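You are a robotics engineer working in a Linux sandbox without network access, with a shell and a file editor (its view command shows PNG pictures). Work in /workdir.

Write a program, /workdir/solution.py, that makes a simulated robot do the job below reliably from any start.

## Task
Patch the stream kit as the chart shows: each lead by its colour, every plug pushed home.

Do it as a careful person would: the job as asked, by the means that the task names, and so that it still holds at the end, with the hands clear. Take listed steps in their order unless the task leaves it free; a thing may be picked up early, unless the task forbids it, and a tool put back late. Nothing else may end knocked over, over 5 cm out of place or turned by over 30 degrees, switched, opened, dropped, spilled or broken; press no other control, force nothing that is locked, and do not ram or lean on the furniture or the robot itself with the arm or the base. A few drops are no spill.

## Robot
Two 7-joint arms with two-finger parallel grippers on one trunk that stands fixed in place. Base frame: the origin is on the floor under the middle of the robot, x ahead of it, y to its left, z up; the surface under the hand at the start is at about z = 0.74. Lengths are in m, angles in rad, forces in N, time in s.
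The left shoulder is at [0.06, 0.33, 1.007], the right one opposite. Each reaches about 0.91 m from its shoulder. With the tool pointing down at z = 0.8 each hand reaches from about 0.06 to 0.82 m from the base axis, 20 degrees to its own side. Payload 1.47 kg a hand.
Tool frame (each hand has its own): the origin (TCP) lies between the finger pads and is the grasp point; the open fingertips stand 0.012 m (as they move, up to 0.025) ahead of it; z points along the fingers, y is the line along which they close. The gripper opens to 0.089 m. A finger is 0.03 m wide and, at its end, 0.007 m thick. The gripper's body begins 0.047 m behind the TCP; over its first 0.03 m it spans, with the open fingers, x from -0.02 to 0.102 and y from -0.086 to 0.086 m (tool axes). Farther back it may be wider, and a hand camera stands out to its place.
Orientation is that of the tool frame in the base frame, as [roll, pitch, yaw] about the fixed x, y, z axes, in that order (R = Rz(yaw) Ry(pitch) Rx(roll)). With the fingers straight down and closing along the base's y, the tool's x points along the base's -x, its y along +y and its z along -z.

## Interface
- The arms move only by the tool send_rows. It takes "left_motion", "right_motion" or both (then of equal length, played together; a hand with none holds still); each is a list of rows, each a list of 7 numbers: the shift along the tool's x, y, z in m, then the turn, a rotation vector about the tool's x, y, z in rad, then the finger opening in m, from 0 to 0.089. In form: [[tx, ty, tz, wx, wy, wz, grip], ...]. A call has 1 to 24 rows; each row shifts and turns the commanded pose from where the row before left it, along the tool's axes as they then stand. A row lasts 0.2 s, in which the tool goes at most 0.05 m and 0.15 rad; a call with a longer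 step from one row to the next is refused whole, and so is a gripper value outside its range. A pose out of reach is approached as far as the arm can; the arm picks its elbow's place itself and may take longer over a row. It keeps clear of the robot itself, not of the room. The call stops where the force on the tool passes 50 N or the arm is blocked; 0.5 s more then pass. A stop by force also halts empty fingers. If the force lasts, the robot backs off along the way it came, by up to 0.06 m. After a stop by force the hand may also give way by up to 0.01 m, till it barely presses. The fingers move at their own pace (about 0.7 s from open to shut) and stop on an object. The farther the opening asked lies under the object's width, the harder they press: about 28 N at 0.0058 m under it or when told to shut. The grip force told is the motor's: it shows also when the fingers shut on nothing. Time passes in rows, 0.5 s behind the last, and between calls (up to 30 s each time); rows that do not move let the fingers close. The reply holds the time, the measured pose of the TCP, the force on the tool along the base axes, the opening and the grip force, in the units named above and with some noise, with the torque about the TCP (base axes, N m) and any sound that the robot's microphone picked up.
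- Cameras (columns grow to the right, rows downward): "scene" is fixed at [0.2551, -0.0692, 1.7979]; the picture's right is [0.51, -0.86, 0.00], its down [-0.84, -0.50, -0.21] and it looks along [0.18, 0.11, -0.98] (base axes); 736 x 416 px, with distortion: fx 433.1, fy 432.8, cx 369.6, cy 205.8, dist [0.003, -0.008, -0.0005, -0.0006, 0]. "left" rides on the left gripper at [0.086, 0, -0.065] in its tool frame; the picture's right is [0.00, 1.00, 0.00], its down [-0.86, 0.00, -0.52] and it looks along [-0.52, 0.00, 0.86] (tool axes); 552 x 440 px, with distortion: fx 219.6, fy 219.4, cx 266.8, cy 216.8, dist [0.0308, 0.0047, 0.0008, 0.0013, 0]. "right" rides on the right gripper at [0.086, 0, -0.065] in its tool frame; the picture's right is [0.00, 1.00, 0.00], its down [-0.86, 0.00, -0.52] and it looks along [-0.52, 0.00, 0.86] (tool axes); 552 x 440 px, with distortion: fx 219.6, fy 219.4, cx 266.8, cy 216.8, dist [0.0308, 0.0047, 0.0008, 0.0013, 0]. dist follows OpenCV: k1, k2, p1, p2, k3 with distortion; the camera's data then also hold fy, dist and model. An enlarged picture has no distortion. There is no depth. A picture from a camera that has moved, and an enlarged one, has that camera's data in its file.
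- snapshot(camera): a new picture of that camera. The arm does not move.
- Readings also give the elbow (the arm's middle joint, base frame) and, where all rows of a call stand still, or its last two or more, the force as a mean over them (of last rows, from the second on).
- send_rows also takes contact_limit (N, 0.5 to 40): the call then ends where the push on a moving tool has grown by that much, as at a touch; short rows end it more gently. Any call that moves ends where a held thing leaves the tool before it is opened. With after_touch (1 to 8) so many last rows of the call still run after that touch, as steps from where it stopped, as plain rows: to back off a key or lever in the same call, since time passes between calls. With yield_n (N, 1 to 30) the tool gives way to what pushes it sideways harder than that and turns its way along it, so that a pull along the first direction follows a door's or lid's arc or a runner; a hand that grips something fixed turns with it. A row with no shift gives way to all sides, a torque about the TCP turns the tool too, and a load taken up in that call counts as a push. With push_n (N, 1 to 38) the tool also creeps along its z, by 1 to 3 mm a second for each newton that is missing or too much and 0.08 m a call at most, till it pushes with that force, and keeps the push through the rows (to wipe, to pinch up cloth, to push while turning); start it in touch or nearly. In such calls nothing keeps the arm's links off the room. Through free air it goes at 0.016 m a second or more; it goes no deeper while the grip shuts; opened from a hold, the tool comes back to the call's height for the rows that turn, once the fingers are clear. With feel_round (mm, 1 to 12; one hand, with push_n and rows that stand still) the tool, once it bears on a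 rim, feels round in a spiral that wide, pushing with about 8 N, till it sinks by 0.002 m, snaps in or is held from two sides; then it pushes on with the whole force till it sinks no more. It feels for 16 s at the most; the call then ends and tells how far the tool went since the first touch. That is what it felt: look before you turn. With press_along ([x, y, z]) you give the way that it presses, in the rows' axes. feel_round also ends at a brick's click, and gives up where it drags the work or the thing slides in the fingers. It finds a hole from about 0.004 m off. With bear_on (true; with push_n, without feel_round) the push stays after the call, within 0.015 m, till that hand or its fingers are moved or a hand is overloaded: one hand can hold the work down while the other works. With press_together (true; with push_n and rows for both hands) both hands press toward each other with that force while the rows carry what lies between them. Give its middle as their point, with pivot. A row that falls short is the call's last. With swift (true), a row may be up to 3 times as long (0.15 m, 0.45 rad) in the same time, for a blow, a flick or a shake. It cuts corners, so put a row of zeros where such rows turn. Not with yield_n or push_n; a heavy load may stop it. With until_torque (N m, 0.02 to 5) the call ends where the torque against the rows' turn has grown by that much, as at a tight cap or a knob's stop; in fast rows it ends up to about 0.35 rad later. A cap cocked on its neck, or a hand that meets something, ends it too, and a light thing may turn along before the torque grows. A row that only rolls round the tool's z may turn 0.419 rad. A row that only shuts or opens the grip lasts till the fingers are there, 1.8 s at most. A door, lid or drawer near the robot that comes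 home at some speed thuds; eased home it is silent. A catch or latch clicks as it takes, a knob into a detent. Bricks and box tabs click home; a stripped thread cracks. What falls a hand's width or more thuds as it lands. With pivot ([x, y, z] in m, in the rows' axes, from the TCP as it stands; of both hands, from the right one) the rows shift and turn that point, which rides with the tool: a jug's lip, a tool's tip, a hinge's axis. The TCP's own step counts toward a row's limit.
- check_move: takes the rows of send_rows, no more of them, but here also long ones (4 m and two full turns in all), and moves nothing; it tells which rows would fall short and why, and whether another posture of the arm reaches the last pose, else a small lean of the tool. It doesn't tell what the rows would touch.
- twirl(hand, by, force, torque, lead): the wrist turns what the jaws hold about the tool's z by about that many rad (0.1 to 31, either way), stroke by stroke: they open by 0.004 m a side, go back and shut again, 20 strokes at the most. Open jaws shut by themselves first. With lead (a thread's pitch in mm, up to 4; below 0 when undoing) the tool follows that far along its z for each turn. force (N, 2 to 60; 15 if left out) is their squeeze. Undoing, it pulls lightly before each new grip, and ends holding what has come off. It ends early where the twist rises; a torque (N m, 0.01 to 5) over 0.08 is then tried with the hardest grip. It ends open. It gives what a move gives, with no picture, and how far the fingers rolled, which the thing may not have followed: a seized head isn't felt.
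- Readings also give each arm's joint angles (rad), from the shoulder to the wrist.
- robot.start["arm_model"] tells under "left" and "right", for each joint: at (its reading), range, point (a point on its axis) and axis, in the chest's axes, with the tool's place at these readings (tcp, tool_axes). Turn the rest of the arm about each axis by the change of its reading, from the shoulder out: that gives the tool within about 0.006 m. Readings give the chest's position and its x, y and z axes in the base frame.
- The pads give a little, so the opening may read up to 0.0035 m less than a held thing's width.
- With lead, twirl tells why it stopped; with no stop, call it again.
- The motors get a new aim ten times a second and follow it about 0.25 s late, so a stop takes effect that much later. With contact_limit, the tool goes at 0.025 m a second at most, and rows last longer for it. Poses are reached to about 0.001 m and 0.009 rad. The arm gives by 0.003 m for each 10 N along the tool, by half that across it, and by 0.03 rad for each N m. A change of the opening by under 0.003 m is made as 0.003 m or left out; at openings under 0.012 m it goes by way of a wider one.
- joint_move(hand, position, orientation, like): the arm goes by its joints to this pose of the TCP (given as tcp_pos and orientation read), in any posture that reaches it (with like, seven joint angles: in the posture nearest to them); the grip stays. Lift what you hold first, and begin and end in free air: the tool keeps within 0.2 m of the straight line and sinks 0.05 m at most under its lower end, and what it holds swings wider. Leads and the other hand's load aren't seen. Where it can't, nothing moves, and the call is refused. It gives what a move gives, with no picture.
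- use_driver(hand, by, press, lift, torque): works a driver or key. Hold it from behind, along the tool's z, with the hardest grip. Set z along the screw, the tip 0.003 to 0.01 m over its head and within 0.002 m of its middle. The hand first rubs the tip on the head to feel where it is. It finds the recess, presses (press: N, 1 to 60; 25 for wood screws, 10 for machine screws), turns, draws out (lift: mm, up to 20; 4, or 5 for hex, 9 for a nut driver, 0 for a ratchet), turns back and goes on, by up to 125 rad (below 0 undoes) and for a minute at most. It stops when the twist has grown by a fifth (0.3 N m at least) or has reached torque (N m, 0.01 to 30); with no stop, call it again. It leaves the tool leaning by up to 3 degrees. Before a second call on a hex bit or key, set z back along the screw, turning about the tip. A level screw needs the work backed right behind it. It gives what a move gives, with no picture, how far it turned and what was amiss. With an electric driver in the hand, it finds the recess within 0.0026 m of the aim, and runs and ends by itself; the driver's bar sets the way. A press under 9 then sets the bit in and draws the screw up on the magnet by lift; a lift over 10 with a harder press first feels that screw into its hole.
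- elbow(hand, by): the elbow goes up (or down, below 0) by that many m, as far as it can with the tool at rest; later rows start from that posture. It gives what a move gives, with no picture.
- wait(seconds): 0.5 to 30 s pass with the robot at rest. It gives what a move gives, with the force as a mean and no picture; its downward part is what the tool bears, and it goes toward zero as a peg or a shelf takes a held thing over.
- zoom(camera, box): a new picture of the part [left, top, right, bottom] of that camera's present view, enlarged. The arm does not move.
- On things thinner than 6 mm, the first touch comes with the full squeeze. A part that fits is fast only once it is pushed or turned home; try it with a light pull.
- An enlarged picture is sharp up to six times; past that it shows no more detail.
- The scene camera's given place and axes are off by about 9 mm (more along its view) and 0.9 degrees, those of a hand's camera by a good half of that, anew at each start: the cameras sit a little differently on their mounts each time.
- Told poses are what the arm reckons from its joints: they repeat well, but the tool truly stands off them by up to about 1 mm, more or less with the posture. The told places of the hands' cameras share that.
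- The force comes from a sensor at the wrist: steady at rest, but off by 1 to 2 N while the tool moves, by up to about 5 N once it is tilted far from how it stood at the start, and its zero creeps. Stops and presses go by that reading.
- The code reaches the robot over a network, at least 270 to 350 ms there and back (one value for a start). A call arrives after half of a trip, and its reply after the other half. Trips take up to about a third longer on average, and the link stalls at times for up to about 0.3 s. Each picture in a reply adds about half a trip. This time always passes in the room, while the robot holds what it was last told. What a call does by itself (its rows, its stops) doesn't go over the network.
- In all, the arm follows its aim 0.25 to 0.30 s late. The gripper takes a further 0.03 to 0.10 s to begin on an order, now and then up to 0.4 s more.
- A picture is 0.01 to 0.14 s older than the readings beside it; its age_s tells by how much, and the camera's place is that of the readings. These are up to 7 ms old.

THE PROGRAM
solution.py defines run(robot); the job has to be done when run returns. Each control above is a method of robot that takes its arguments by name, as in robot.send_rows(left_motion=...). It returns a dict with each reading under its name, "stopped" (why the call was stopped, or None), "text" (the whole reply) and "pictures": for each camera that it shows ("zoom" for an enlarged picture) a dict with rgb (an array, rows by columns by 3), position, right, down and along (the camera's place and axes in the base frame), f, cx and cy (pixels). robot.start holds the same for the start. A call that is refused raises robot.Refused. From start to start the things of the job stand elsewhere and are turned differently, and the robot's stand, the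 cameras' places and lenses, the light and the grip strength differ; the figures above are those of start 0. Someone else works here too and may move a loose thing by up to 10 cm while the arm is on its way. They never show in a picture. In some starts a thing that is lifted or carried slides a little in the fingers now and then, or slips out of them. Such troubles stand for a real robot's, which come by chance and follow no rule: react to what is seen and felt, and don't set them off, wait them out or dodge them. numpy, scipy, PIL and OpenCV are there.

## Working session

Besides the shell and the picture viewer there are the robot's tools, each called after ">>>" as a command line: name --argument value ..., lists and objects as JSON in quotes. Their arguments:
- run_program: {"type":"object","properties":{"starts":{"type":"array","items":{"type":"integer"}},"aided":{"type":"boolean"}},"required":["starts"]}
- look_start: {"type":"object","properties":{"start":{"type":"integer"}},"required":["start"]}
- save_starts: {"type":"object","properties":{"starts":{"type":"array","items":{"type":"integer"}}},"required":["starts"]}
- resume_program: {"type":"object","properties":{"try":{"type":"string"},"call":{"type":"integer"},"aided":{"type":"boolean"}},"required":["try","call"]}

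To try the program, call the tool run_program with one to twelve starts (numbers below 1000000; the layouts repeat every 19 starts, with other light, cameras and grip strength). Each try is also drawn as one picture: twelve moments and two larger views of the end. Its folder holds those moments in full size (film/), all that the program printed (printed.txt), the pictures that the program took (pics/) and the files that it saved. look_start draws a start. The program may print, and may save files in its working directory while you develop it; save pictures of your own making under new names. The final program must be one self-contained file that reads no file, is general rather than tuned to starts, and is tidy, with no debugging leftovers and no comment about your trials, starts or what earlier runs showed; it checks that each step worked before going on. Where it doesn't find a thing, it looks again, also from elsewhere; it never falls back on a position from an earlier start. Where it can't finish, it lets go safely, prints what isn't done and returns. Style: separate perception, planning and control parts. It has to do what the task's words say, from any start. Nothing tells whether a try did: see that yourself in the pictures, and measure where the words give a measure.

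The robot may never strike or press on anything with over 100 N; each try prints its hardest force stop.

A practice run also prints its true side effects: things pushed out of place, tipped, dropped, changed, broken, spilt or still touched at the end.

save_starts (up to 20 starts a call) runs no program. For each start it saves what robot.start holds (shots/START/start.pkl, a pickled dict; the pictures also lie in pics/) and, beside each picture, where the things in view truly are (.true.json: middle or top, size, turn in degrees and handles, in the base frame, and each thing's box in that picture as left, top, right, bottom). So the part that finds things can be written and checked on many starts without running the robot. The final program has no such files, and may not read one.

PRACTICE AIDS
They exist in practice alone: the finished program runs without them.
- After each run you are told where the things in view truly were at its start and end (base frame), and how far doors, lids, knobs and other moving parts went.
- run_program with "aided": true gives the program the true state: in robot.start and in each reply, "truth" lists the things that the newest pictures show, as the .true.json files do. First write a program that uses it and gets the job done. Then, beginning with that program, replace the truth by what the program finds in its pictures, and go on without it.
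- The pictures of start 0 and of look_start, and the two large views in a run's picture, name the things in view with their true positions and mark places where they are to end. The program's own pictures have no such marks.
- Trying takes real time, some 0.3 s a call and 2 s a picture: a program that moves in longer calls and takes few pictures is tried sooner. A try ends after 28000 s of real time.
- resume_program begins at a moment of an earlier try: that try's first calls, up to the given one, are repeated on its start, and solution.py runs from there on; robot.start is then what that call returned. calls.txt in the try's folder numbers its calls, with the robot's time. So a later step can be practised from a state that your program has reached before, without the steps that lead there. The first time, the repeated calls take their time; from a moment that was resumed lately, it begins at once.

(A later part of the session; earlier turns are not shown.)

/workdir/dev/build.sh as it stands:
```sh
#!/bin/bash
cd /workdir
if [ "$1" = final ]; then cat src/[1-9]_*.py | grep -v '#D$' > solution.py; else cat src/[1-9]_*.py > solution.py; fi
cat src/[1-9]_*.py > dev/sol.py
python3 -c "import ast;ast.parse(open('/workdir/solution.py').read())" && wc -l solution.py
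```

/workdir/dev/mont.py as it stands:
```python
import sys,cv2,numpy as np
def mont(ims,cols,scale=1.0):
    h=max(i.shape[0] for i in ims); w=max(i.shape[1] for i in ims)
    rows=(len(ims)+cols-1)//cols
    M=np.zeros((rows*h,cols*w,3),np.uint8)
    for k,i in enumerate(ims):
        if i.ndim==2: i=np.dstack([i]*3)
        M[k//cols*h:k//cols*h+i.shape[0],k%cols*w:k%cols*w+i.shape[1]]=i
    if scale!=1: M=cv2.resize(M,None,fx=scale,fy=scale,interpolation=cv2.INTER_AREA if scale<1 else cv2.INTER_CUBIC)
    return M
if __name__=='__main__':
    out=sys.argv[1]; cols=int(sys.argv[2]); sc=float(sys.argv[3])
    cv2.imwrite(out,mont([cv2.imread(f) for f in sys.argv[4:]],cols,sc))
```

>>> run_program --starts '[300,301,302,303,304,305,306,307,308,309,310,311]' --aided false

```text
start 300: the program ran to its end; ended at 1345 s after 613 calls; force stops 0; side effects: none; picture: runs/040_start300/film.png
truly, at the start (base frame, m): red lead middle [0.383, 0.076, 0.743]; red plug middle [0.375, 0.214, 0.747], turned 68.0 degrees; red plug middle [0.421, 0.209, 0.747], turned 17.0 degrees; blue lead middle [0.394, 0.269, 0.743]; blue plug middle [0.421, 0.405, 0.747], turned 4.0 degrees; blue plug middle [0.464, 0.388, 0.747], turned -10.0 degrees; yellow lead middle [0.274, -0.102, 0.743]; yellow plug middle [0.294, 0.035, 0.747], turned -17.0 degrees; yellow plug middle [0.337, 0.02, 0.747], turned -17.0 degrees; green lead middle [0.362, -0.207, 0.743]; green plug middle [0.394, -0.073, 0.747], turned 31.0 degrees; green plug middle [0.437, -0.091, 0.747], turned 97.0 degrees; purple lead middle [0.275, -0.359, 0.743]; purple plug middle [0.299, -0.231, 0.747], turned -98.0 degrees; purple plug middle [0.342, -0.248, 0.748], turned -111.0 degrees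; patch chart middle [0.746, -0.095, 0.873], turned -75.0 degrees
truly, at the end (base frame, m): red lead middle [0.478, 0.266, 0.852]; red plug middle [0.512, 0.13, 0.79], turned -97.0 degrees; red plug middle [0.512, 0.415, 0.79], turned -9.0 degrees; blue lead middle [0.464, 0.161, 0.803]; blue plug middle [0.512, 0.285, 0.79], turned -68.0 degrees; blue plug middle [0.512, 0.09, 0.79], turned -80.0 degrees; yellow lead middle [0.464, -0.098, 0.813]; yellow plug middle [0.512, 0.01, 0.79], turned -33.0 degrees; yellow plug middle [0.512, -0.128, 0.79], turned -73.0 degrees; green lead middle [0.483, -0.181, 0.809]; green plug middle [0.512, -0.03, 0.79], turned 13.0 degrees; green plug middle [0.512, -0.275, 0.79], turned -68.0 degrees; purple lead middle [0.493, -0.279, 0.826]; purple plug middle [0.512, -0.172, 0.799], turned 90.0 degrees; purple plug middle [0.512, -0.385, 0.799], turned -91.0 degrees
All ten plugs are home.

start 301: the program ran to its end; ended at 1182 s after 581 calls; force stops 0; side effects: none; picture: runs/040_start301/film.png
truly, at the start (base frame, m): red lead middle [0.454, 0.219, 0.743]; red plug middle [0.412, 0.344, 0.747], turned 36.0 degrees; red plug middle [0.456, 0.359, 0.747], turned 31.0 degrees; blue lead middle [0.32, 0.369, 0.743]; blue plug middle [0.296, 0.505, 0.747], turned 26.0 degrees; blue plug middle [0.342, 0.505, 0.747], turned 10.0 degrees; yellow lead middle [0.325, 0.004, 0.743]; yellow plug middle [0.294, 0.087, 0.747], turned 133.0 degrees; yellow plug middle [0.339, 0.098, 0.747], turned 165.0 degrees; green lead middle [0.367, -0.096, 0.743]; green plug middle [0.415, 0.033, 0.747], turned 146.0 degrees; green plug middle [0.455, 0.01, 0.747], turned 133.0 degrees; purple lead middle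 [0.312, -0.204, 0.744]; purple plug middle [0.285, -0.077, 0.747], turned -38.0 degrees; purple plug middle [0.331, -0.076, 0.748], turned -89.0 degrees; patch chart middle [0.7, 0.218, 0.873], turned -89.0 degrees
truly, at the end (base frame, m): red lead middle [0.508, 0.36, 0.868]; red plug middle [0.512, 0.515, 0.79], turned -55.0 degrees; red plug middle [0.512, 0.23, 0.79], turned -78.0 degrees; blue lead middle [0.501, 0.311, 0.849]; blue plug middle [0.512, 0.385, 0.79], turned -41.0 degrees; blue plug middle [0.512, 0.19, 0.79], turned -87.0 degrees; yellow lead middle [0.489, 0.033, 0.871]; yellow plug middle [0.512, 0.11, 0.79], turned -73.0 degrees; yellow plug middle [0.512, -0.028, 0.79], turned -84.0 degrees; green lead middle [0.47, -0.073, 0.819]; green plug middle [0.512, 0.07, 0.79], turned -25.0 degrees; green plug middle [0.512, -0.175, 0.79], turned -63.0 degrees; purple lead middle [0.45, -0.201, 0.833]; purple plug middle [0.512, -0.073, 0.799], turned -90.0 degrees; purple plug middle [0.512, -0.285, 0.799], turned -91.0 degrees
All ten plugs are home.

start 302: the program ran to its end; ended at 1099 s after 534 calls; force stops 0; side effects: none; picture: runs/040_start302/film.png
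truly, at the start (base frame, m): red lead middle [0.37, 0.048, 0.743]; red plug middle [0.377, 0.186, 0.747], turned 96.0 degrees; red plug middle [0.422, 0.176, 0.747], turned 29.0 degrees; blue lead middle [0.378, 0.261, 0.743]; blue plug middle [0.398, 0.391, 0.747], turned 8.0 degrees; blue plug middle [0.444, 0.385, 0.747], turned -1.0 degrees; yellow lead middle [0.257, -0.175, 0.739]; yellow plug middle [0.288, -0.04, 0.747], turned -24.0 degrees; yellow plug middle [0.33, -0.059, 0.747], turned -24.0 degrees; green lead middle [0.4, -0.264, 0.743]; green plug middle [0.419, -0.126, 0.747], turned -16.0 degrees; green plug middle [0.462, -0.144, 0.747], turned 141.0 degrees; purple lead middle [0.344, -0.468, 0.743]; purple plug middle [0.304, -0.344, 0.747], turned -72.0 degrees; purple plug middle [0.349, -0.338, 0.747], turned -78.0 degrees
truly, at the end (base frame, m): red lead middle [0.466, 0.151, 0.846]; red plug middle [0.512, 0.315, 0.79], turned -36.0 degrees; red plug middle [0.512, 0.03, 0.79], turned -95.0 degrees; blue lead middle [0.451, 0.087, 0.836]; blue plug middle [0.512, 0.185, 0.79], turned -82.0 degrees; blue plug middle [0.512, -0.01, 0.79], turned -85.0 degrees; yellow lead middle [0.468, -0.198, 0.809]; yellow plug middle [0.512, -0.09, 0.79], turned -28.0 degrees; yellow plug middle [0.512, -0.228, 0.79], turned -59.0 degrees; green lead middle [0.49, -0.282, 0.804]; green plug middle [0.512, -0.13, 0.79], turned -45.0 degrees; green plug middle [0.512, -0.375, 0.79], turned -62.0 degrees; purple lead middle [0.479, -0.39, 0.815]; purple plug middle [0.512, -0.272, 0.799], turned 89.0 degrees; purple plug middle [0.512, -0.485, 0.799], turned -91.0 degrees
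All ten plugs are home.

start 303: the program ran to its end; ended at 1449 s after 714 calls; force stops 0; side effects: none; picture: runs/040_start303/film.png
truly, at the start (base frame, m): red lead middle [0.413, 0.101, 0.743]; red plug middle [0.415, 0.221, 0.747], turned 36.0 degrees; red plug middle [0.461, 0.226, 0.747], turned 152.0 degrees; blue lead middle [0.349, 0.419, 0.743]; blue plug middle [0.409, 0.543, 0.747], turned -10.0 degrees; blue plug middle [0.447, 0.516, 0.747], turned -26.0 degrees; yellow lead middle [0.357, -0.086, 0.743]; yellow plug middle [0.293, 0.036, 0.747], turned 84.0 degrees; yellow plug middle [0.337, 0.05, 0.747], turned 176.0 degrees; green lead middle [0.381, -0.125, 0.746]; green plug middle [0.417, 0.007, 0.747], turned 116.0 degrees; green plug middle [0.458, -0.013, 0.747], turned -21.0 degrees; purple lead middle [0.385, -0.29, 0.743]; purple plug middle [0.307, -0.187, 0.747], turned -53.0 degrees; purple plug middle [0.348, -0.166, 0.747], turned 123.0 degrees
truly, at the end (base frame, m): red lead middle [0.487, 0.308, 0.843]; red plug middle [0.512, 0.18, 0.79], turned -62.0 degrees; red plug middle [0.512, 0.465, 0.79], turned -78.0 degrees; blue lead middle [0.483, 0.247, 0.843]; blue plug middle [0.512, 0.335, 0.79], turned -45.0 degrees; blue plug middle [0.512, 0.14, 0.79], turned -82.0 degrees; yellow lead middle [0.455, -0.045, 0.819]; yellow plug middle [0.512, 0.06, 0.79], turned -59.0 degrees; yellow plug middle [0.512, -0.078, 0.79], turned -86.0 degrees; green lead middle [0.504, -0.138, 0.819]; green plug middle [0.512, 0.02, 0.79], turned 14.0 degrees; green plug middle [0.512, -0.225, 0.79], turned 103.0 degrees; purple lead middle [0.482, -0.247, 0.814]; purple plug middle [0.512, -0.122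, 0.799], turned 90.0 degrees; purple plug middle [0.512, -0.335, 0.799], turned -91.0 degrees
ENCODER IN: the arm cannot bring the plug to its socket like this
SWITCHER PGM: the plug did not go into the socket
All ten plugs are home.

start 304: the program ran to its end; ended at 1269 s after 625 calls; force stops 0; side effects: none; picture: runs/040_start304/film.png
truly, at the start (base frame, m): red lead middle [0.439, 0.171, 0.745]; red plug middle [0.478, 0.304, 0.747], turned -26.0 degrees; red plug middle [0.519, 0.283, 0.747], turned -24.0 degrees; blue lead middle [0.459, 0.162, 0.744]; blue plug middle [0.369, 0.271, 0.748], turned -57.0 degrees; blue plug middle [0.41, 0.288, 0.748], turned -62.0 degrees; yellow lead middle [0.381, -0.182, 0.744]; yellow plug middle [0.362, -0.045, 0.747], turned 180.0 degrees; yellow plug middle [0.407, -0.048, 0.747], turned 177.0 degrees; green lead middle [0.412, -0.257, 0.744]; green plug middle [0.461, -0.13, 0.748], turned 162.0 degrees; green plug middle [0.503, -0.152, 0.747], turned 3.0 degrees; purple lead middle [0.371, -0.319, 0.745]; purple plug middle [0.336, -0.197, 0.747], turned -6.0 degrees; purple plug middle [0.359, -0.191, 0.752], turned -100.0 degrees; patch chart middle [0.829, 0.091, 0.873], turned -84.0 degrees
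truly, at the end (base frame, m): red lead middle [0.55, 0.193, 0.825]; red plug middle [0.562, 0.08, 0.79], turned -81.0 degrees; red plug middle [0.562, 0.365, 0.79], turned 125.0 degrees; blue lead middle [0.517, 0.108, 0.813]; blue plug middle [0.562, 0.235, 0.79], turned -41.0 degrees; blue plug middle [0.562, 0.04, 0.79], turned -77.0 degrees; yellow lead middle [0.538, -0.152, 0.824]; yellow plug middle [0.562, -0.04, 0.79], turned -115.0 degrees; yellow plug middle [0.562, -0.178, 0.79], turned -90.0 degrees; green lead middle [0.546, -0.224, 0.81]; green plug middle [0.562, -0.08, 0.79], turned 63.0 degrees; green plug middle [0.562, -0.325, 0.79], turned -64.0 degrees; purple lead middle [0.548, -0.346, 0.81]; purple plug middle [0.562, -0.222, 0.799], turned 89.0 degrees; purple plug middle [0.562, -0.435, 0.799], turned 89.0 degrees
SWITCHER VIEW: the fingers did not close on the plug
All ten plugs are home.

start 305: the program ran to its end; ended at 1380 s after 663 calls; force stops 0; side effects: none; picture: runs/040_start305/film.png
truly, at the start (base frame, m): red lead middle [0.518, 0.044, 0.743]; red plug middle [0.509, 0.165, 0.747], turned -22.0 degrees; red plug middle [0.55, 0.143, 0.747], turned -14.0 degrees; blue lead middle [0.495, 0.474, 0.743]; blue plug middle [0.404, 0.546, 0.747], turned 74.0 degrees; blue plug middle [0.427, 0.6, 0.747], turned 41.0 degrees; yellow lead middle [0.427, -0.054, 0.743]; yellow plug middle [0.413, 0.083, 0.747], turned 150.0 degrees; yellow plug middle [0.459, 0.08, 0.747], turned 0.0 degrees; green lead middle [0.481, -0.155, 0.743]; green plug middle [0.502, -0.019, 0.748], turned 4.0 degrees; green plug middle [0.546, -0.033, 0.747], turned 111.0 degrees; purple lead middle [0.415, -0.341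, 0.743]; purple plug middle [0.416, -0.211, 0.747], turned -84.0 degrees; purple plug middle [0.462, -0.22, 0.748], turned -98.0 degrees
truly, at the end (base frame, m): red lead middle [0.644, 0.271, 0.877]; red plug middle [0.612, 0.415, 0.79], turned -37.0 degrees; red plug middle [0.612, 0.13, 0.79], turned -91.0 degrees; blue lead middle [0.542, 0.183, 0.813]; blue plug middle [0.612, 0.285, 0.79], turned -77.0 degrees; blue plug middle [0.612, 0.09, 0.79], turned -83.0 degrees; yellow lead middle [0.554, -0.093, 0.815]; yellow plug middle [0.612, 0.01, 0.79], turned -60.0 degrees; yellow plug middle [0.612, -0.128, 0.79], turned -83.0 degrees; green lead middle [0.582, -0.177, 0.802]; green plug middle [0.612, -0.03, 0.79], turned -58.0 degrees; green plug middle [0.612, -0.275, 0.79], turned -85.0 degrees; purple lead middle [0.576, -0.292, 0.82]; purple plug middle [0.612, -0.172, 0.799], turned 90.0 degrees; purple plug middle [0.612, -0.385, 0.799], turned -91.0 degrees
SWITCHER PGM: the plug did not go into the socket
All ten plugs are home.

start 306: the program ran to its end; ended at 2229 s after 1213 calls; force stops 0; side effects: none; picture: runs/040_start306/film.png
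truly, at the start (base frame, m): red lead middle [0.299, 0.09, 0.744]; red plug middle [0.281, 0.227, 0.748], turned -71.0 degrees; red plug middle [0.328, 0.225, 0.747], turned 69.0 degrees; blue lead middle [0.282, 0.224, 0.757]; blue plug middle [0.241, 0.343, 0.747], turned 23.0 degrees; blue plug middle [0.284, 0.359, 0.747], turned -163.0 degrees; yellow lead middle [0.254, -0.1, 0.743]; yellow plug middle [0.244, 0.039, 0.747], turned 11.0 degrees; yellow plug middle [0.29, 0.031, 0.748], turned -21.0 degrees; green lead middle [0.381, -0.272, 0.743]; green plug middle [0.367, -0.134, 0.747], turned 16.0 degrees; green plug middle [0.413, -0.137, 0.747], turned 50.0 degrees; purple lead middle [0.246, -0.348, 0.743]; purple plug middle [0.235, -0.219, 0.747], turned -81.0 degrees; purple plug middle [0.281, -0.223, 0.747], turned -106.0 degrees; patch chart middle [0.663, -0.008, 0.873], turned -93.0 degrees
truly, at the end (base frame, m): red lead middle [0.409, 0.205, 0.84]; red plug middle [0.462, 0.365, 0.79], turned -117.0 degrees; red plug middle [0.462, 0.08, 0.79], turned 117.0 degrees; blue lead middle [0.334, 0.092, 0.805]; blue plug middle [0.173, 0.078, 0.688], turned 175.0 degrees; blue plug middle [0.462, 0.04, 0.79], turned -79.0 degrees; yellow lead middle [0.412, -0.147, 0.814]; yellow plug middle [0.462, -0.04, 0.79], turned -39.0 degrees; yellow plug middle [0.462, -0.178, 0.79], turned -91.0 degrees; green lead middle [0.438, -0.233, 0.803]; green plug middle [0.462, -0.08, 0.79], turned -37.0 degrees; green plug middle [0.462, -0.325, 0.79], turned -61.0 degrees; purple lead middle [0.428, -0.339, 0.815]; purple plug middle [0.462, -0.222, 0.799], turned 90.0 degrees; purple plug middle [0.462, -0.435, 0.799], turned -91.0 degrees
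CROWD CAM OUT: no plug could be taken
CROWD CAM OUT: no plug could be taken
CROWD CAM OUT: no plug could be taken
CROWD CAM OUT: no plug could be taken
CROWD CAM OUT: no plug could be taken
CROWD CAM OUT: the plug no longer lies where it was seen
CROWD CAM OUT: no plug could be taken
CROWD CAM OUT: no plug could be taken
CROWD CAM OUT: no plug could be taken
CROWD CAM OUT: the plug no longer lies where it was seen
CROWD CAM OUT: no plug could be taken
Not done: no plug is home in CROWD CAM OUT.

start 307: the program ran to its end; ended at 1219 s after 584 calls; force stops 0; side effects: none; picture: runs/040_start307/film.png
truly, at the start (base frame, m): red lead middle [0.453, 0.154, 0.743]; red plug middle [0.443, 0.292, 0.747], turned 49.0 degrees; red plug middle [0.489, 0.287, 0.747], turned 18.0 degrees; blue lead middle [0.494, 0.418, 0.743]; blue plug middle [0.433, 0.536, 0.747], turned 43.0 degrees; blue plug middle [0.473, 0.557, 0.747], turned 34.0 degrees; yellow lead middle [0.334, 0.044, 0.743]; yellow plug middle [0.354, 0.181, 0.747], turned -1.0 degrees; yellow plug middle [0.398, 0.166, 0.747], turned 87.0 degrees; green lead middle [0.47, -0.106, 0.743]; green plug middle [0.461, 0.032, 0.747], turned 53.0 degrees; green plug middle [0.507, 0.027, 0.747], turned 158.0 degrees; purple lead middle [0.397, -0.252, 0.743]; purple plug middle [0.338, -0.137, 0.747], turned -68.0 degrees; purple plug middle [0.383, -0.124, 0.747], turned -80.0 degrees; patch chart middle [0.837, 0.083, 0.873], turned -78.0 degrees
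truly, at the end (base frame, m): red lead middle [0.57, 0.357, 0.871]; red plug middle [0.562, 0.515, 0.79], turned -35.0 degrees; red plug middle [0.562, 0.23, 0.79], turned -75.0 degrees; blue lead middle [0.546, 0.325, 0.849]; blue plug middle [0.562, 0.385, 0.79], turned -67.0 degrees; blue plug middle [0.562, 0.19, 0.79], turned -81.0 degrees; yellow lead middle [0.525, 0.005, 0.804]; yellow plug middle [0.562, 0.11, 0.79], turned 12.0 degrees; yellow plug middle [0.562, -0.028, 0.79], turned -81.0 degrees; green lead middle [0.522, -0.087, 0.82]; green plug middle [0.562, 0.07, 0.79], turned -40.0 degrees; green plug middle [0.562, -0.175, 0.79], turned -59.0 degrees; purple lead middle [0.54, -0.18, 0.826]; purple plug middle [0.562, -0.072, 0.799], turned 90.0 degrees; purple plug middle [0.562, -0.285, 0.799], turned -91.0 degrees
All ten plugs are home.

start 308: the program ran to its end; ended at 1375 s after 628 calls; force stops 0; side effects: none; picture: runs/040_start308/film.png
truly, at the start (base frame, m): red lead middle [0.4, 0.091, 0.743]; red plug middle [0.347, 0.208, 0.747], turned 49.0 degrees; red plug middle [0.387, 0.231, 0.747], turned 39.0 degrees; blue lead middle [0.259, 0.31, 0.743]; blue plug middle [0.298, 0.443, 0.747], turned -1.0 degrees; blue plug middle [0.339, 0.422, 0.747], turned -16.0 degrees; yellow lead middle [0.295, -0.056, 0.743]; yellow plug middle [0.257, 0.077, 0.747], turned 25.0 degrees; yellow plug middle [0.303, 0.082, 0.747], turned 168.0 degrees; green lead middle [0.395, -0.193, 0.743]; green plug middle [0.359, -0.06, 0.747], turned 61.0 degrees; green plug middle [0.405, -0.056, 0.747], turned 152.0 degrees; purple lead middle [0.22, -0.356, 0.743]; purple plug middle [0.236, -0.227, 0.747],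 turned -35.0 degrees; purple plug middle [0.28, -0.241, 0.747], turned -31.0 degrees; gaffer tape roll middle [0.77, -0.46, 0.764], turned -90.0 degrees
truly, at the end (base frame, m): red lead middle [0.427, 0.208, 0.833]; red plug middle [0.462, 0.08, 0.79], turned 82.0 degrees; red plug middle [0.462, 0.365, 0.79], turned 109.0 degrees; blue lead middle [0.423, 0.137, 0.825]; blue plug middle [0.462, 0.235, 0.79], turned -57.0 degrees; blue plug middle [0.462, 0.04, 0.79], turned -94.0 degrees; yellow lead middle [0.413, -0.146, 0.812]; yellow plug middle [0.462, -0.04, 0.79], turned -37.0 degrees; yellow plug middle [0.462, -0.178, 0.79], turned -88.0 degrees; green lead middle [0.432, -0.233, 0.808]; green plug middle [0.462, -0.08, 0.79], turned -39.0 degrees; green plug middle [0.462, -0.325, 0.79], turned -62.0 degrees; purple lead middle [0.441, -0.332, 0.825]; purple plug middle [0.462, -0.222, 0.799], turned 89.0 degrees; purple plug middle [0.462, -0.435, 0.799], turned -91.0 degrees
SCREEN IN: a finger landed on something
All ten plugs are home.

start 309: the program ran to its end; ended at 1089 s after 532 calls; force stops 0; side effects: none; picture: runs/040_start309/film.png
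truly, at the start (base frame, m): red lead middle [0.503, 0.126, 0.743]; red plug middle [0.517, 0.263, 0.747], turned 65.0 degrees; red plug middle [0.561, 0.251, 0.747], turned 8.0 degrees; blue lead middle [0.431, 0.224, 0.743]; blue plug middle [0.426, 0.352, 0.747], turned 26.0 degrees; blue plug middle [0.472, 0.349, 0.747], turned 2.0 degrees; yellow lead middle [0.379, 0.008, 0.743]; yellow plug middle [0.389, 0.145, 0.747], turned -3.0 degrees; yellow plug middle [0.434, 0.134, 0.747], turned 160.0 degrees; green lead middle [0.54, -0.166, 0.743]; green plug middle [0.48, -0.042, 0.747], turned 36.0 degrees; green plug middle [0.524, -0.029, 0.747], turned 70.0 degrees; purple lead middle [0.395, -0.354, 0.743]; purple plug middle [0.39, -0.224, 0.747], turned -93.0 degrees; purple plug middle [0.436, -0.231, 0.747], turned -105.0 degrees
truly, at the end (base frame, m): red lead middle [0.568, 0.247, 0.844]; red plug middle [0.612, 0.415, 0.79], turned -38.0 degrees; red plug middle [0.612, 0.13, 0.79], turned -79.0 degrees; blue lead middle [0.56, 0.182, 0.831]; blue plug middle [0.612, 0.285, 0.79], turned -73.0 degrees; blue plug middle [0.612, 0.09, 0.79], turned -86.0 degrees; yellow lead middle [0.565, -0.085, 0.799]; yellow plug middle [0.612, 0.01, 0.79], turned -25.0 degrees; yellow plug middle [0.612, -0.128, 0.79], turned -86.0 degrees; green lead middle [0.574, -0.181, 0.821]; green plug middle [0.612, -0.03, 0.79], turned 5.0 degrees; green plug middle [0.612, -0.275, 0.79], turned -58.0 degrees; purple lead middle [0.593, -0.279, 0.83]; purple plug middle [0.612, -0.172, 0.799], turned 90.0 degrees; purple plug middle [0.612, -0.385, 0.799], turned -91.0 degrees
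All ten plugs are home.

start 310: the program ran to its end; ended at 1580 s after 751 calls; force stops 0; side effects: none; picture: runs/040_start310/film.png
truly, at the start (base frame, m): red lead middle [0.347, 0.151, 0.743]; red plug middle [0.347, 0.289, 0.747], turned 21.0 degrees; red plug middle [0.392, 0.281, 0.747], turned 61.0 degrees; blue lead middle [0.232, 0.291, 0.743]; blue plug middle [0.244, 0.429, 0.747], turned -7.0 degrees; blue plug middle [0.289, 0.418, 0.747], turned 1.0 degrees; yellow lead middle [0.257, -0.047, 0.743]; yellow plug middle [0.249, 0.091, 0.747], turned 120.0 degrees; yellow plug middle [0.294, 0.086, 0.747], turned 154.0 degrees; green lead middle [0.4, -0.191, 0.743]; green plug middle [0.352, -0.065, 0.747], turned 26.0 degrees; green plug middle [0.396, -0.052, 0.747], turned -177.0 degrees; purple lead middle [0.246, -0.31, 0.743]; purple plug middle [0.227, -0.182, 0.747], turned -87.0 degrees; purple plug middle [0.273, -0.184, 0.747], turned -98.0 degrees; gaffer tape roll middle [0.77, -0.41, 0.764], turned -90.0 degrees
truly, at the end (base frame, m): red lead middle [0.424, 0.249, 0.841]; red plug middle [0.462, 0.415, 0.79], turned 0.0 degrees; red plug middle [0.462, 0.13, 0.79], turned -76.0 degrees; blue lead middle [0.408, 0.18, 0.824]; blue plug middle [0.462, 0.285, 0.79], turned -47.0 degrees; blue plug middle [0.462, 0.09, 0.79], turned -91.0 degrees; yellow lead middle [0.418, -0.097, 0.805]; yellow plug middle [0.462, 0.01, 0.79], turned -44.0 degrees; yellow plug middle [0.462, -0.128, 0.79], turned -87.0 degrees; green lead middle [0.499, -0.151, 0.89]; green plug middle [0.462, -0.03, 0.79], turned 90.0 degrees; green plug middle [0.462, -0.275, 0.79], turned 141.0 degrees; purple lead middle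 [0.426, -0.293, 0.806]; purple plug middle [0.462, -0.385, 0.799], turned -91.0 degrees
SCREEN IN: the fingers did not close on the plug
SCREEN IN: the fingers did not close on the plug
SCREEN IN: the fingers did not close on the plug
All ten plugs are home.

start 311: the program ran to its end; ended at 1207 s after 567 calls; force stops 0; side effects: none; picture: runs/040_start311/film.png
truly, at the start (base frame, m): red lead middle [0.362, 0.062, 0.743]; red plug middle [0.322, 0.196, 0.747], turned 83.0 degrees; red plug middle [0.383, 0.199, 0.748], turned -36.0 degrees; blue lead middle [0.374, 0.233, 0.743]; blue plug middle [0.315, 0.358, 0.747], turned 62.0 degrees; blue plug middle [0.36, 0.371, 0.747], turned 32.0 degrees; yellow lead middle [0.305, -0.143, 0.743]; yellow plug middle [0.255, -0.014, 0.747], turned -166.0 degrees; yellow plug middle [0.291, -0.008, 0.747], turned 41.0 degrees; green lead middle [0.359, -0.226, 0.744]; green plug middle [0.363, -0.088, 0.747], turned 177.0 degrees; green plug middle [0.397, -0.096, 0.747], turned 77.0 degrees; purple lead middle [0.328, -0.325, 0.744]; purple plug middle [0.243, -0.222, 0.747], turned 122.0 degrees; purple plug middle [0.281, -0.21, 0.748], turned -55.0 degrees; patch chart middle [0.739, -0.11, 0.873], turned -79.0 degrees
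truly, at the end (base frame, m): red lead middle [0.419, 0.214, 0.853]; red plug middle [0.462, 0.08, 0.79], turned 86.0 degrees; red plug middle [0.462, 0.365, 0.79], turned 149.0 degrees; blue lead middle [0.444, 0.12, 0.803]; blue plug middle [0.462, 0.235, 0.79], turned 66.0 degrees; blue plug middle [0.462, 0.04, 0.79], turned -82.0 degrees; yellow lead middle [0.413, -0.147, 0.812]; yellow plug middle [0.462, -0.04, 0.79], turned -38.0 degrees; yellow plug middle [0.462, -0.178, 0.79], turned -92.0 degrees; green lead middle [0.439, -0.231, 0.805]; green plug middle [0.462, -0.08, 0.79], turned -23.0 degrees; green plug middle [0.462, -0.325, 0.79], turned -64.0 degrees; purple lead middle [0.428, -0.34, 0.816]; purple plug middle [0.462, -0.222, 0.799], turned 90.0 degrees; purple plug middle [0.462, -0.435, 0.799], turned -91.0 degrees
All ten plugs are home.
```

View /workdir/runs/040_start306/film.png

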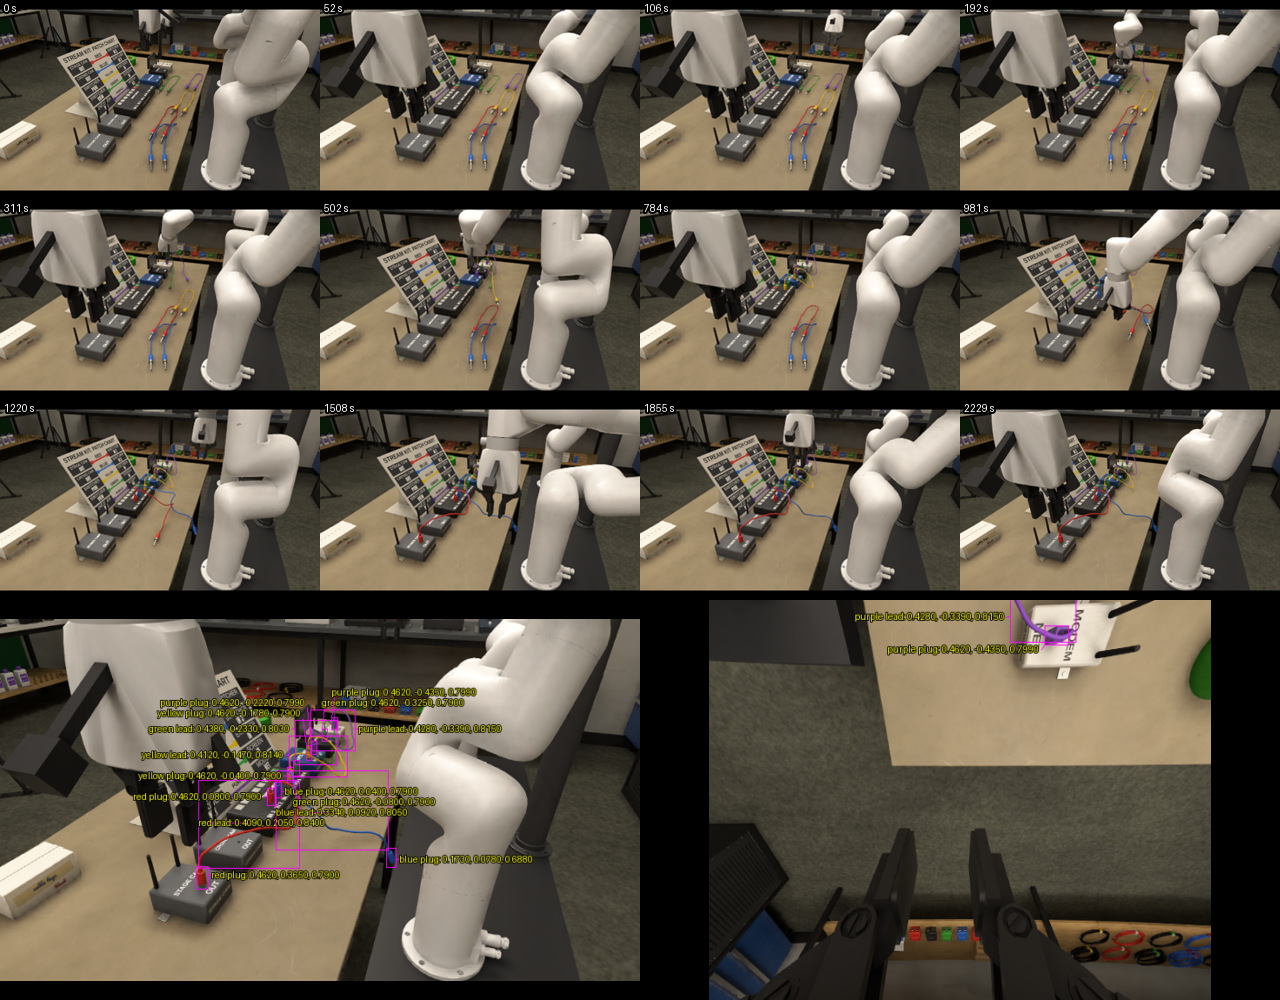

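View /workdir/runs/040_start310/film.png

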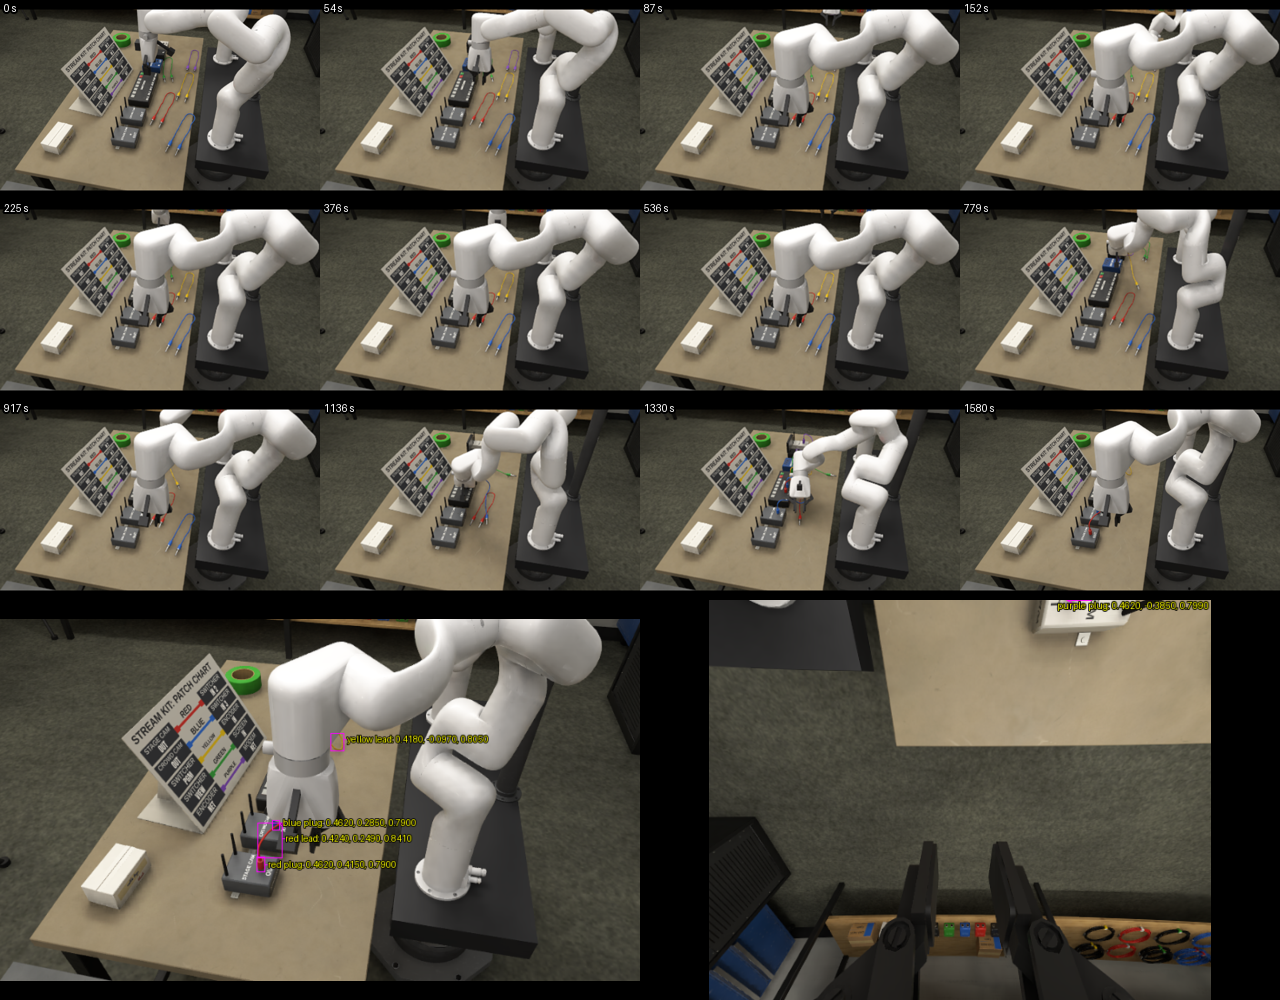

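```bash
cd /workdir && ls runs/040_start306 runs/040_start306/pics | head -30 && ls runs/040_start306/pics | wc -l && head -20 runs/040_start306/calls.txt && cat dev/resume_head.py dev/exp.sh
```

```text
runs/040_start306:
calls.txt
film
film.png
pics
printed.txt
solution.py

runs/040_start306/pics:
000_left.json
000_left.png
000_right.json
000_right.png
000_scene.json
000_scene.png
011_zoom.json
011_zoom.png
013_zoom.json
013_zoom.png
016_zoom.json
016_zoom.png
018_zoom.json
018_zoom.png
021_zoom.json
021_zoom.png
023_zoom.json
023_zoom.png
026_zoom.json
026_zoom.png
028_zoom.json
904
1 1.6 s send_rows
2 3.2 s send_rows
3 4.5 s send_rows
4 9.4 s joint_move
5 10.5 s joint_move
6 12.0 s send_rows
7 17.7 s joint_move
8 19.0 s joint_move
9 19.4 s zoom
10 21.2 s joint_move
11 21.5 s zoom
12 23.0 s joint_move
13 23.3 s zoom
14 26.5 s joint_move
15 26.9 s zoom
16 30.4 s joint_move
17 30.8 s zoom
18 33.1 s joint_move
19 33.4 s zoom
20 36.3 s joint_move

def resumed(robot, run, start, call):
    """a Patcher in the state of an earlier dev run"""
    import pickle
    ns=[]
    with open(f'/workdir/runs/{run}_start{start}/notes.pkl','rb') as f:
        while True:
            try: ns.append(pickle.load(f))
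            except EOFError: break
    class R0: pass
    R0.start = pickle.load(open(f'/workdir/shots/{start}/start.pkl','rb'))
    p = Patcher(R0)
    for a in p.arms.values():
        a.robot = robot; a.readings.update(robot.start); a.opening = a.width
    for x in ns:
        if x['n'] > call: break
        if x['tag']=='cal':
            a=p.arms[x['side']]; a.kit=Kit(x['kit']['p'],x['kit']['R']); a.correction=x['correction']
        if x['tag']=='judge' and x['plug']:
            q=x['plug']; p.filled[x['name']]=Plug(q['colour'],q['rear'],q['axis'],q['score']); p.home.add(x['name']); p.snapped.add(x['name'])
        if x['tag']=='call': p.active = x['kw'].get('hand') or ('left' if 'left_motion' in x['kw'] else 'right')
    return p
#!/bin/bash
# usage: exp.sh body.py  -> solution.py = dev build + body (overrides run)
cd /workdir; dev/build.sh >/dev/null; cat "$1" >> solution.py
```

```bash
cd /workdir && f=$(ls runs/040_start310/pics/*zoom.png | tail -10); echo $f; python3 dev/mont.py v/a.png 5 0.55 $f; f=$(ls runs/040_start306/film/*); echo $f
```

```text
runs/040_start310/pics/793_zoom.png runs/040_start310/pics/795_zoom.png runs/040_start310/pics/797_zoom.png runs/040_start310/pics/799_zoom.png runs/040_start310/pics/801_zoom.png runs/040_start310/pics/804_zoom.png runs/040_start310/pics/806_zoom.png runs/040_start310/pics/808_zoom.png runs/040_start310/pics/810_zoom.png runs/040_start310/pics/812_zoom.png
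runs/040_start306/film/00_0s.png runs/040_start306/film/01_52s.png runs/040_start306/film/02_106s.png runs/040_start306/film/03_192s.png runs/040_start306/film/04_311s.png runs/040_start306/film/05_502s.png runs/040_start306/film/06_784s.png runs/040_start306/film/07_981s.png runs/040_start306/film/08_1220s.png runs/040_start306/film/09_1508s.png runs/040_start306/film/10_1855s.png runs/040_start306/film/11_2229s.png
```

View /workdir/v/a.png

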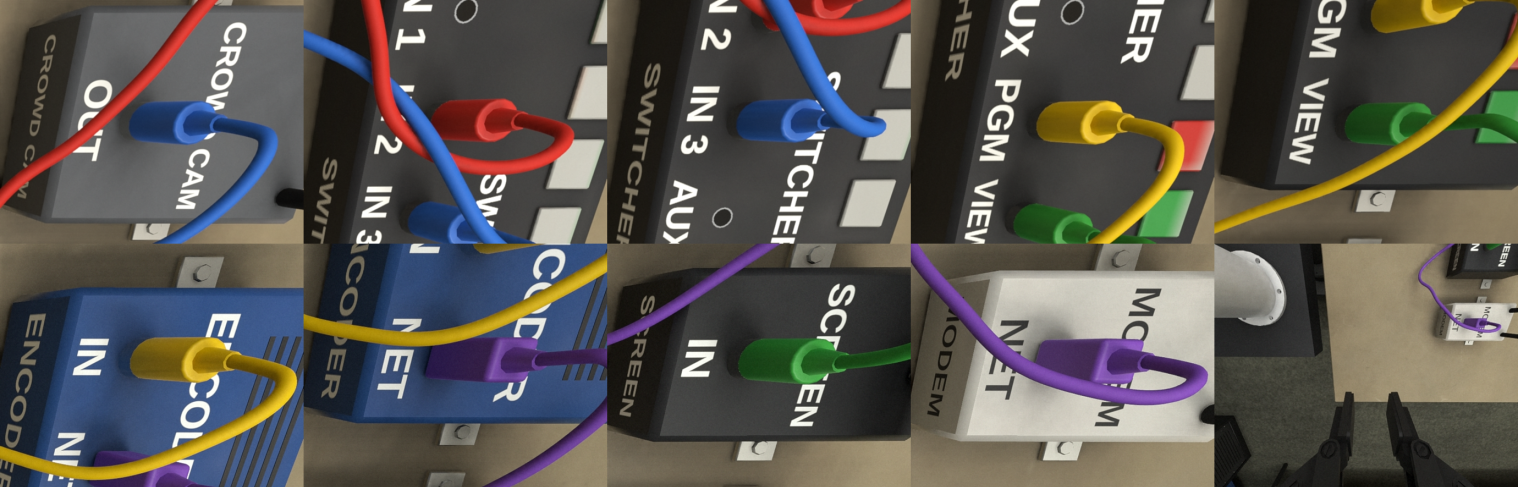

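```bash
cd /workdir && python3 dev/mont.py v/a.png 2 1.0 runs/040_start306/film/06_784s.png runs/040_start306/film/07_981s.png runs/040_start306/film/08_1220s.png runs/040_start306/film/09_1508s.png; awk '$2>780 && $2<1130' runs/040_start306/calls.txt | grep zoom | tr '\n' ';'; cat dev/dbg.py
```

```text
360 781.1 s zoom;363 786.6 s zoom;365 788.8 s zoom;367 791.4 s zoom;369 794.4 s zoom;373 806.6 s zoom;378 815.5 s zoom;382 843.8 s zoom;383 844.3 s zoom;386 848.5 s zoom;399 874.9 s zoom;402 882.3 s zoom;404 884.6 s zoom;406 887.0 s zoom;408 889.2 s zoom;410 891.9 s zoom;423 942.9 s zoom;425 948.0 s zoom;427 949.9 s zoom;429 952.3 s zoom;431 954.9 s zoom;435 970.3 s zoom;444 995.1 s zoom;446 998.2 s zoom;448 1001.0 s zoom;450 1003.4 s zoom;452 1006.1 s zoom;456 1017.6 s zoom;461 1026.6 s zoom;465 1046.0 s zoom;466 1046.5 s zoom;469 1050.6 s zoom;482 1077.1 s zoom;485 1084.4 s zoom;487 1087.3 s zoom;489 1089.2 s zoom;491 1091.5 s zoom;493 1094.8 s zoom;495 1097.7 s zoom;497 1100.0 s zoom;499 1102.8 s zoom;501 1107.0 s zoom;504 1110.7 s zoom;507 1116.5 s zoom;509 1118.8 s zoom;511 1121.7 s zoom;513 1125.9 s zoom;515 1128.3 s zoom;import pickle, numpy as np, cv2, time, io, dataclasses, traceback
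np.set_printoptions(precision=4, suppress=True, linewidth=200)
STATE=dict(n=0,t=0.0,truth=None,pic=0)
_log=None; _txt=None
def _plain(x):
    c=type(x).__name__
    if c=='View':
        return dict(_='View',n=x.n,told=_plain(x.told),camera=_plain(x.camera),f=x.f,centre=x.centre,gains=x.gains)
    if c=='Survey':
        return dict(_='Survey',views=_plain(x.views),plugs=_plain(x.plugs),cords=x.cords)
    if c=='Arm': return x.side
    if dataclasses.is_dataclass(x) and not isinstance(x,type):
        return dict(_=c,**{f.name:_plain(getattr(x,f.name)) for f in dataclasses.fields(x)})
    if isinstance(x,(list,tuple)): return [_plain(i) for i in x]
    if isinstance(x,dict): return {k:_plain(v) for k,v in x.items()}
    return x
def note(tag,**kw):
    if _log is not None:
        pickle.dump(dict(tag=tag,n=STATE['n'],t=STATE['t'],truth=STATE['truth'],**_plain(kw)),_log); _log.flush()
QUIET=[True]
def say(*a):
    if _txt is not None:
        print(f"[{STATE['n']:3d} {STATE['t']:6.1f}]",*a,file=_txt); _txt.flush()
    elif not QUIET[0]: print(*a)
class Proxy:
    def __init__(s,robot):
        global _log,_txt
        s._r=robot; s.start=robot.start; s.Refused=robot.Refused
        _log=open('notes.pkl','wb'); _txt=open('dbg.txt','w')
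        note('start',start={k:v for k,v in robot.start.items() if k!='pictures'})
    def __getattr__(s,name):
        f=getattr(s._r,name)
        def call(**kw):
            STATE['n']+=1
            try: rep=f(**kw)
            except s._r.Refused as e:
                say('   refused',name,e); STATE['n']-=1; raise
            STATE['t']=rep.get('t',STATE['t'])
            if rep.get('pictures') : STATE['truth']=rep.get('truth')
            for p in rep.get('pictures',{}).values(): p['n']=STATE['n']
            if name in('send_rows','joint_move'): pickle.dump(dict(tag='call',n=STATE['n'],name=name,kw=kw,rep={k:v for k,v in rep.items() if k not in('pictures','truth','text')}),_log)
            if name in('send_rows','joint_move'):
                h=kw.get('hand') or ('left' if 'left_motion' in kw else 'right')
                extra=[l for l in rep['text'].split('\n') if not l.startswith(('left_','right_','chest','t:','left joints','right joints'))]
                say('         .',name[:5],h[0],rep[h+'_tcp_pos'],'F',rep[h+'_ft_force'],'w',rep[h+'_width'],'q',np.round(rep[h+'_joint angles'],2).tolist(),[e[:110] for e in extra] or '')
            elif name=='check_move' and 'every row' not in rep['text']: say('         . check',rep['text'][:300])
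            return rep
        return call
```

View /workdir/v/a.png

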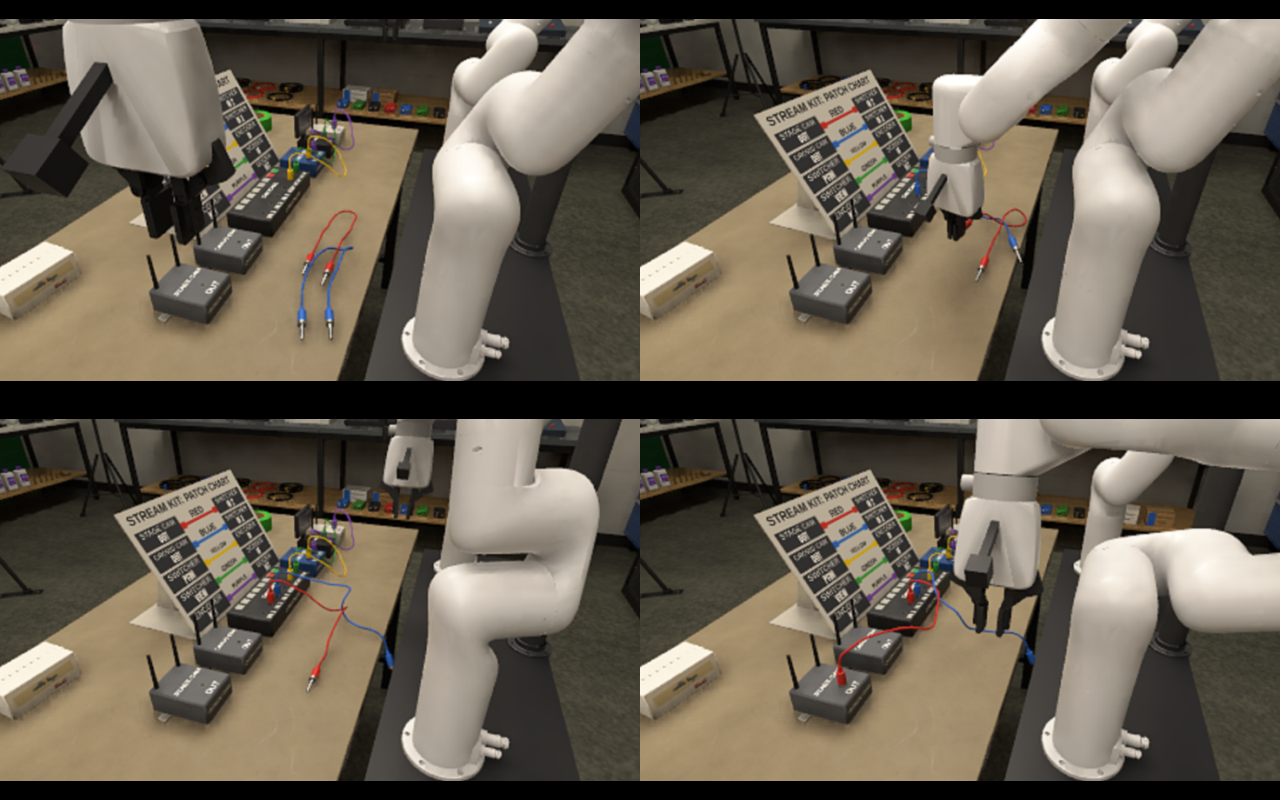

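>>> save_starts --starts '[306]'

```text
shots/306: start.pkl, pics/000_scene.true.json, pics/000_right.true.json, pics/000_left.true.json
```

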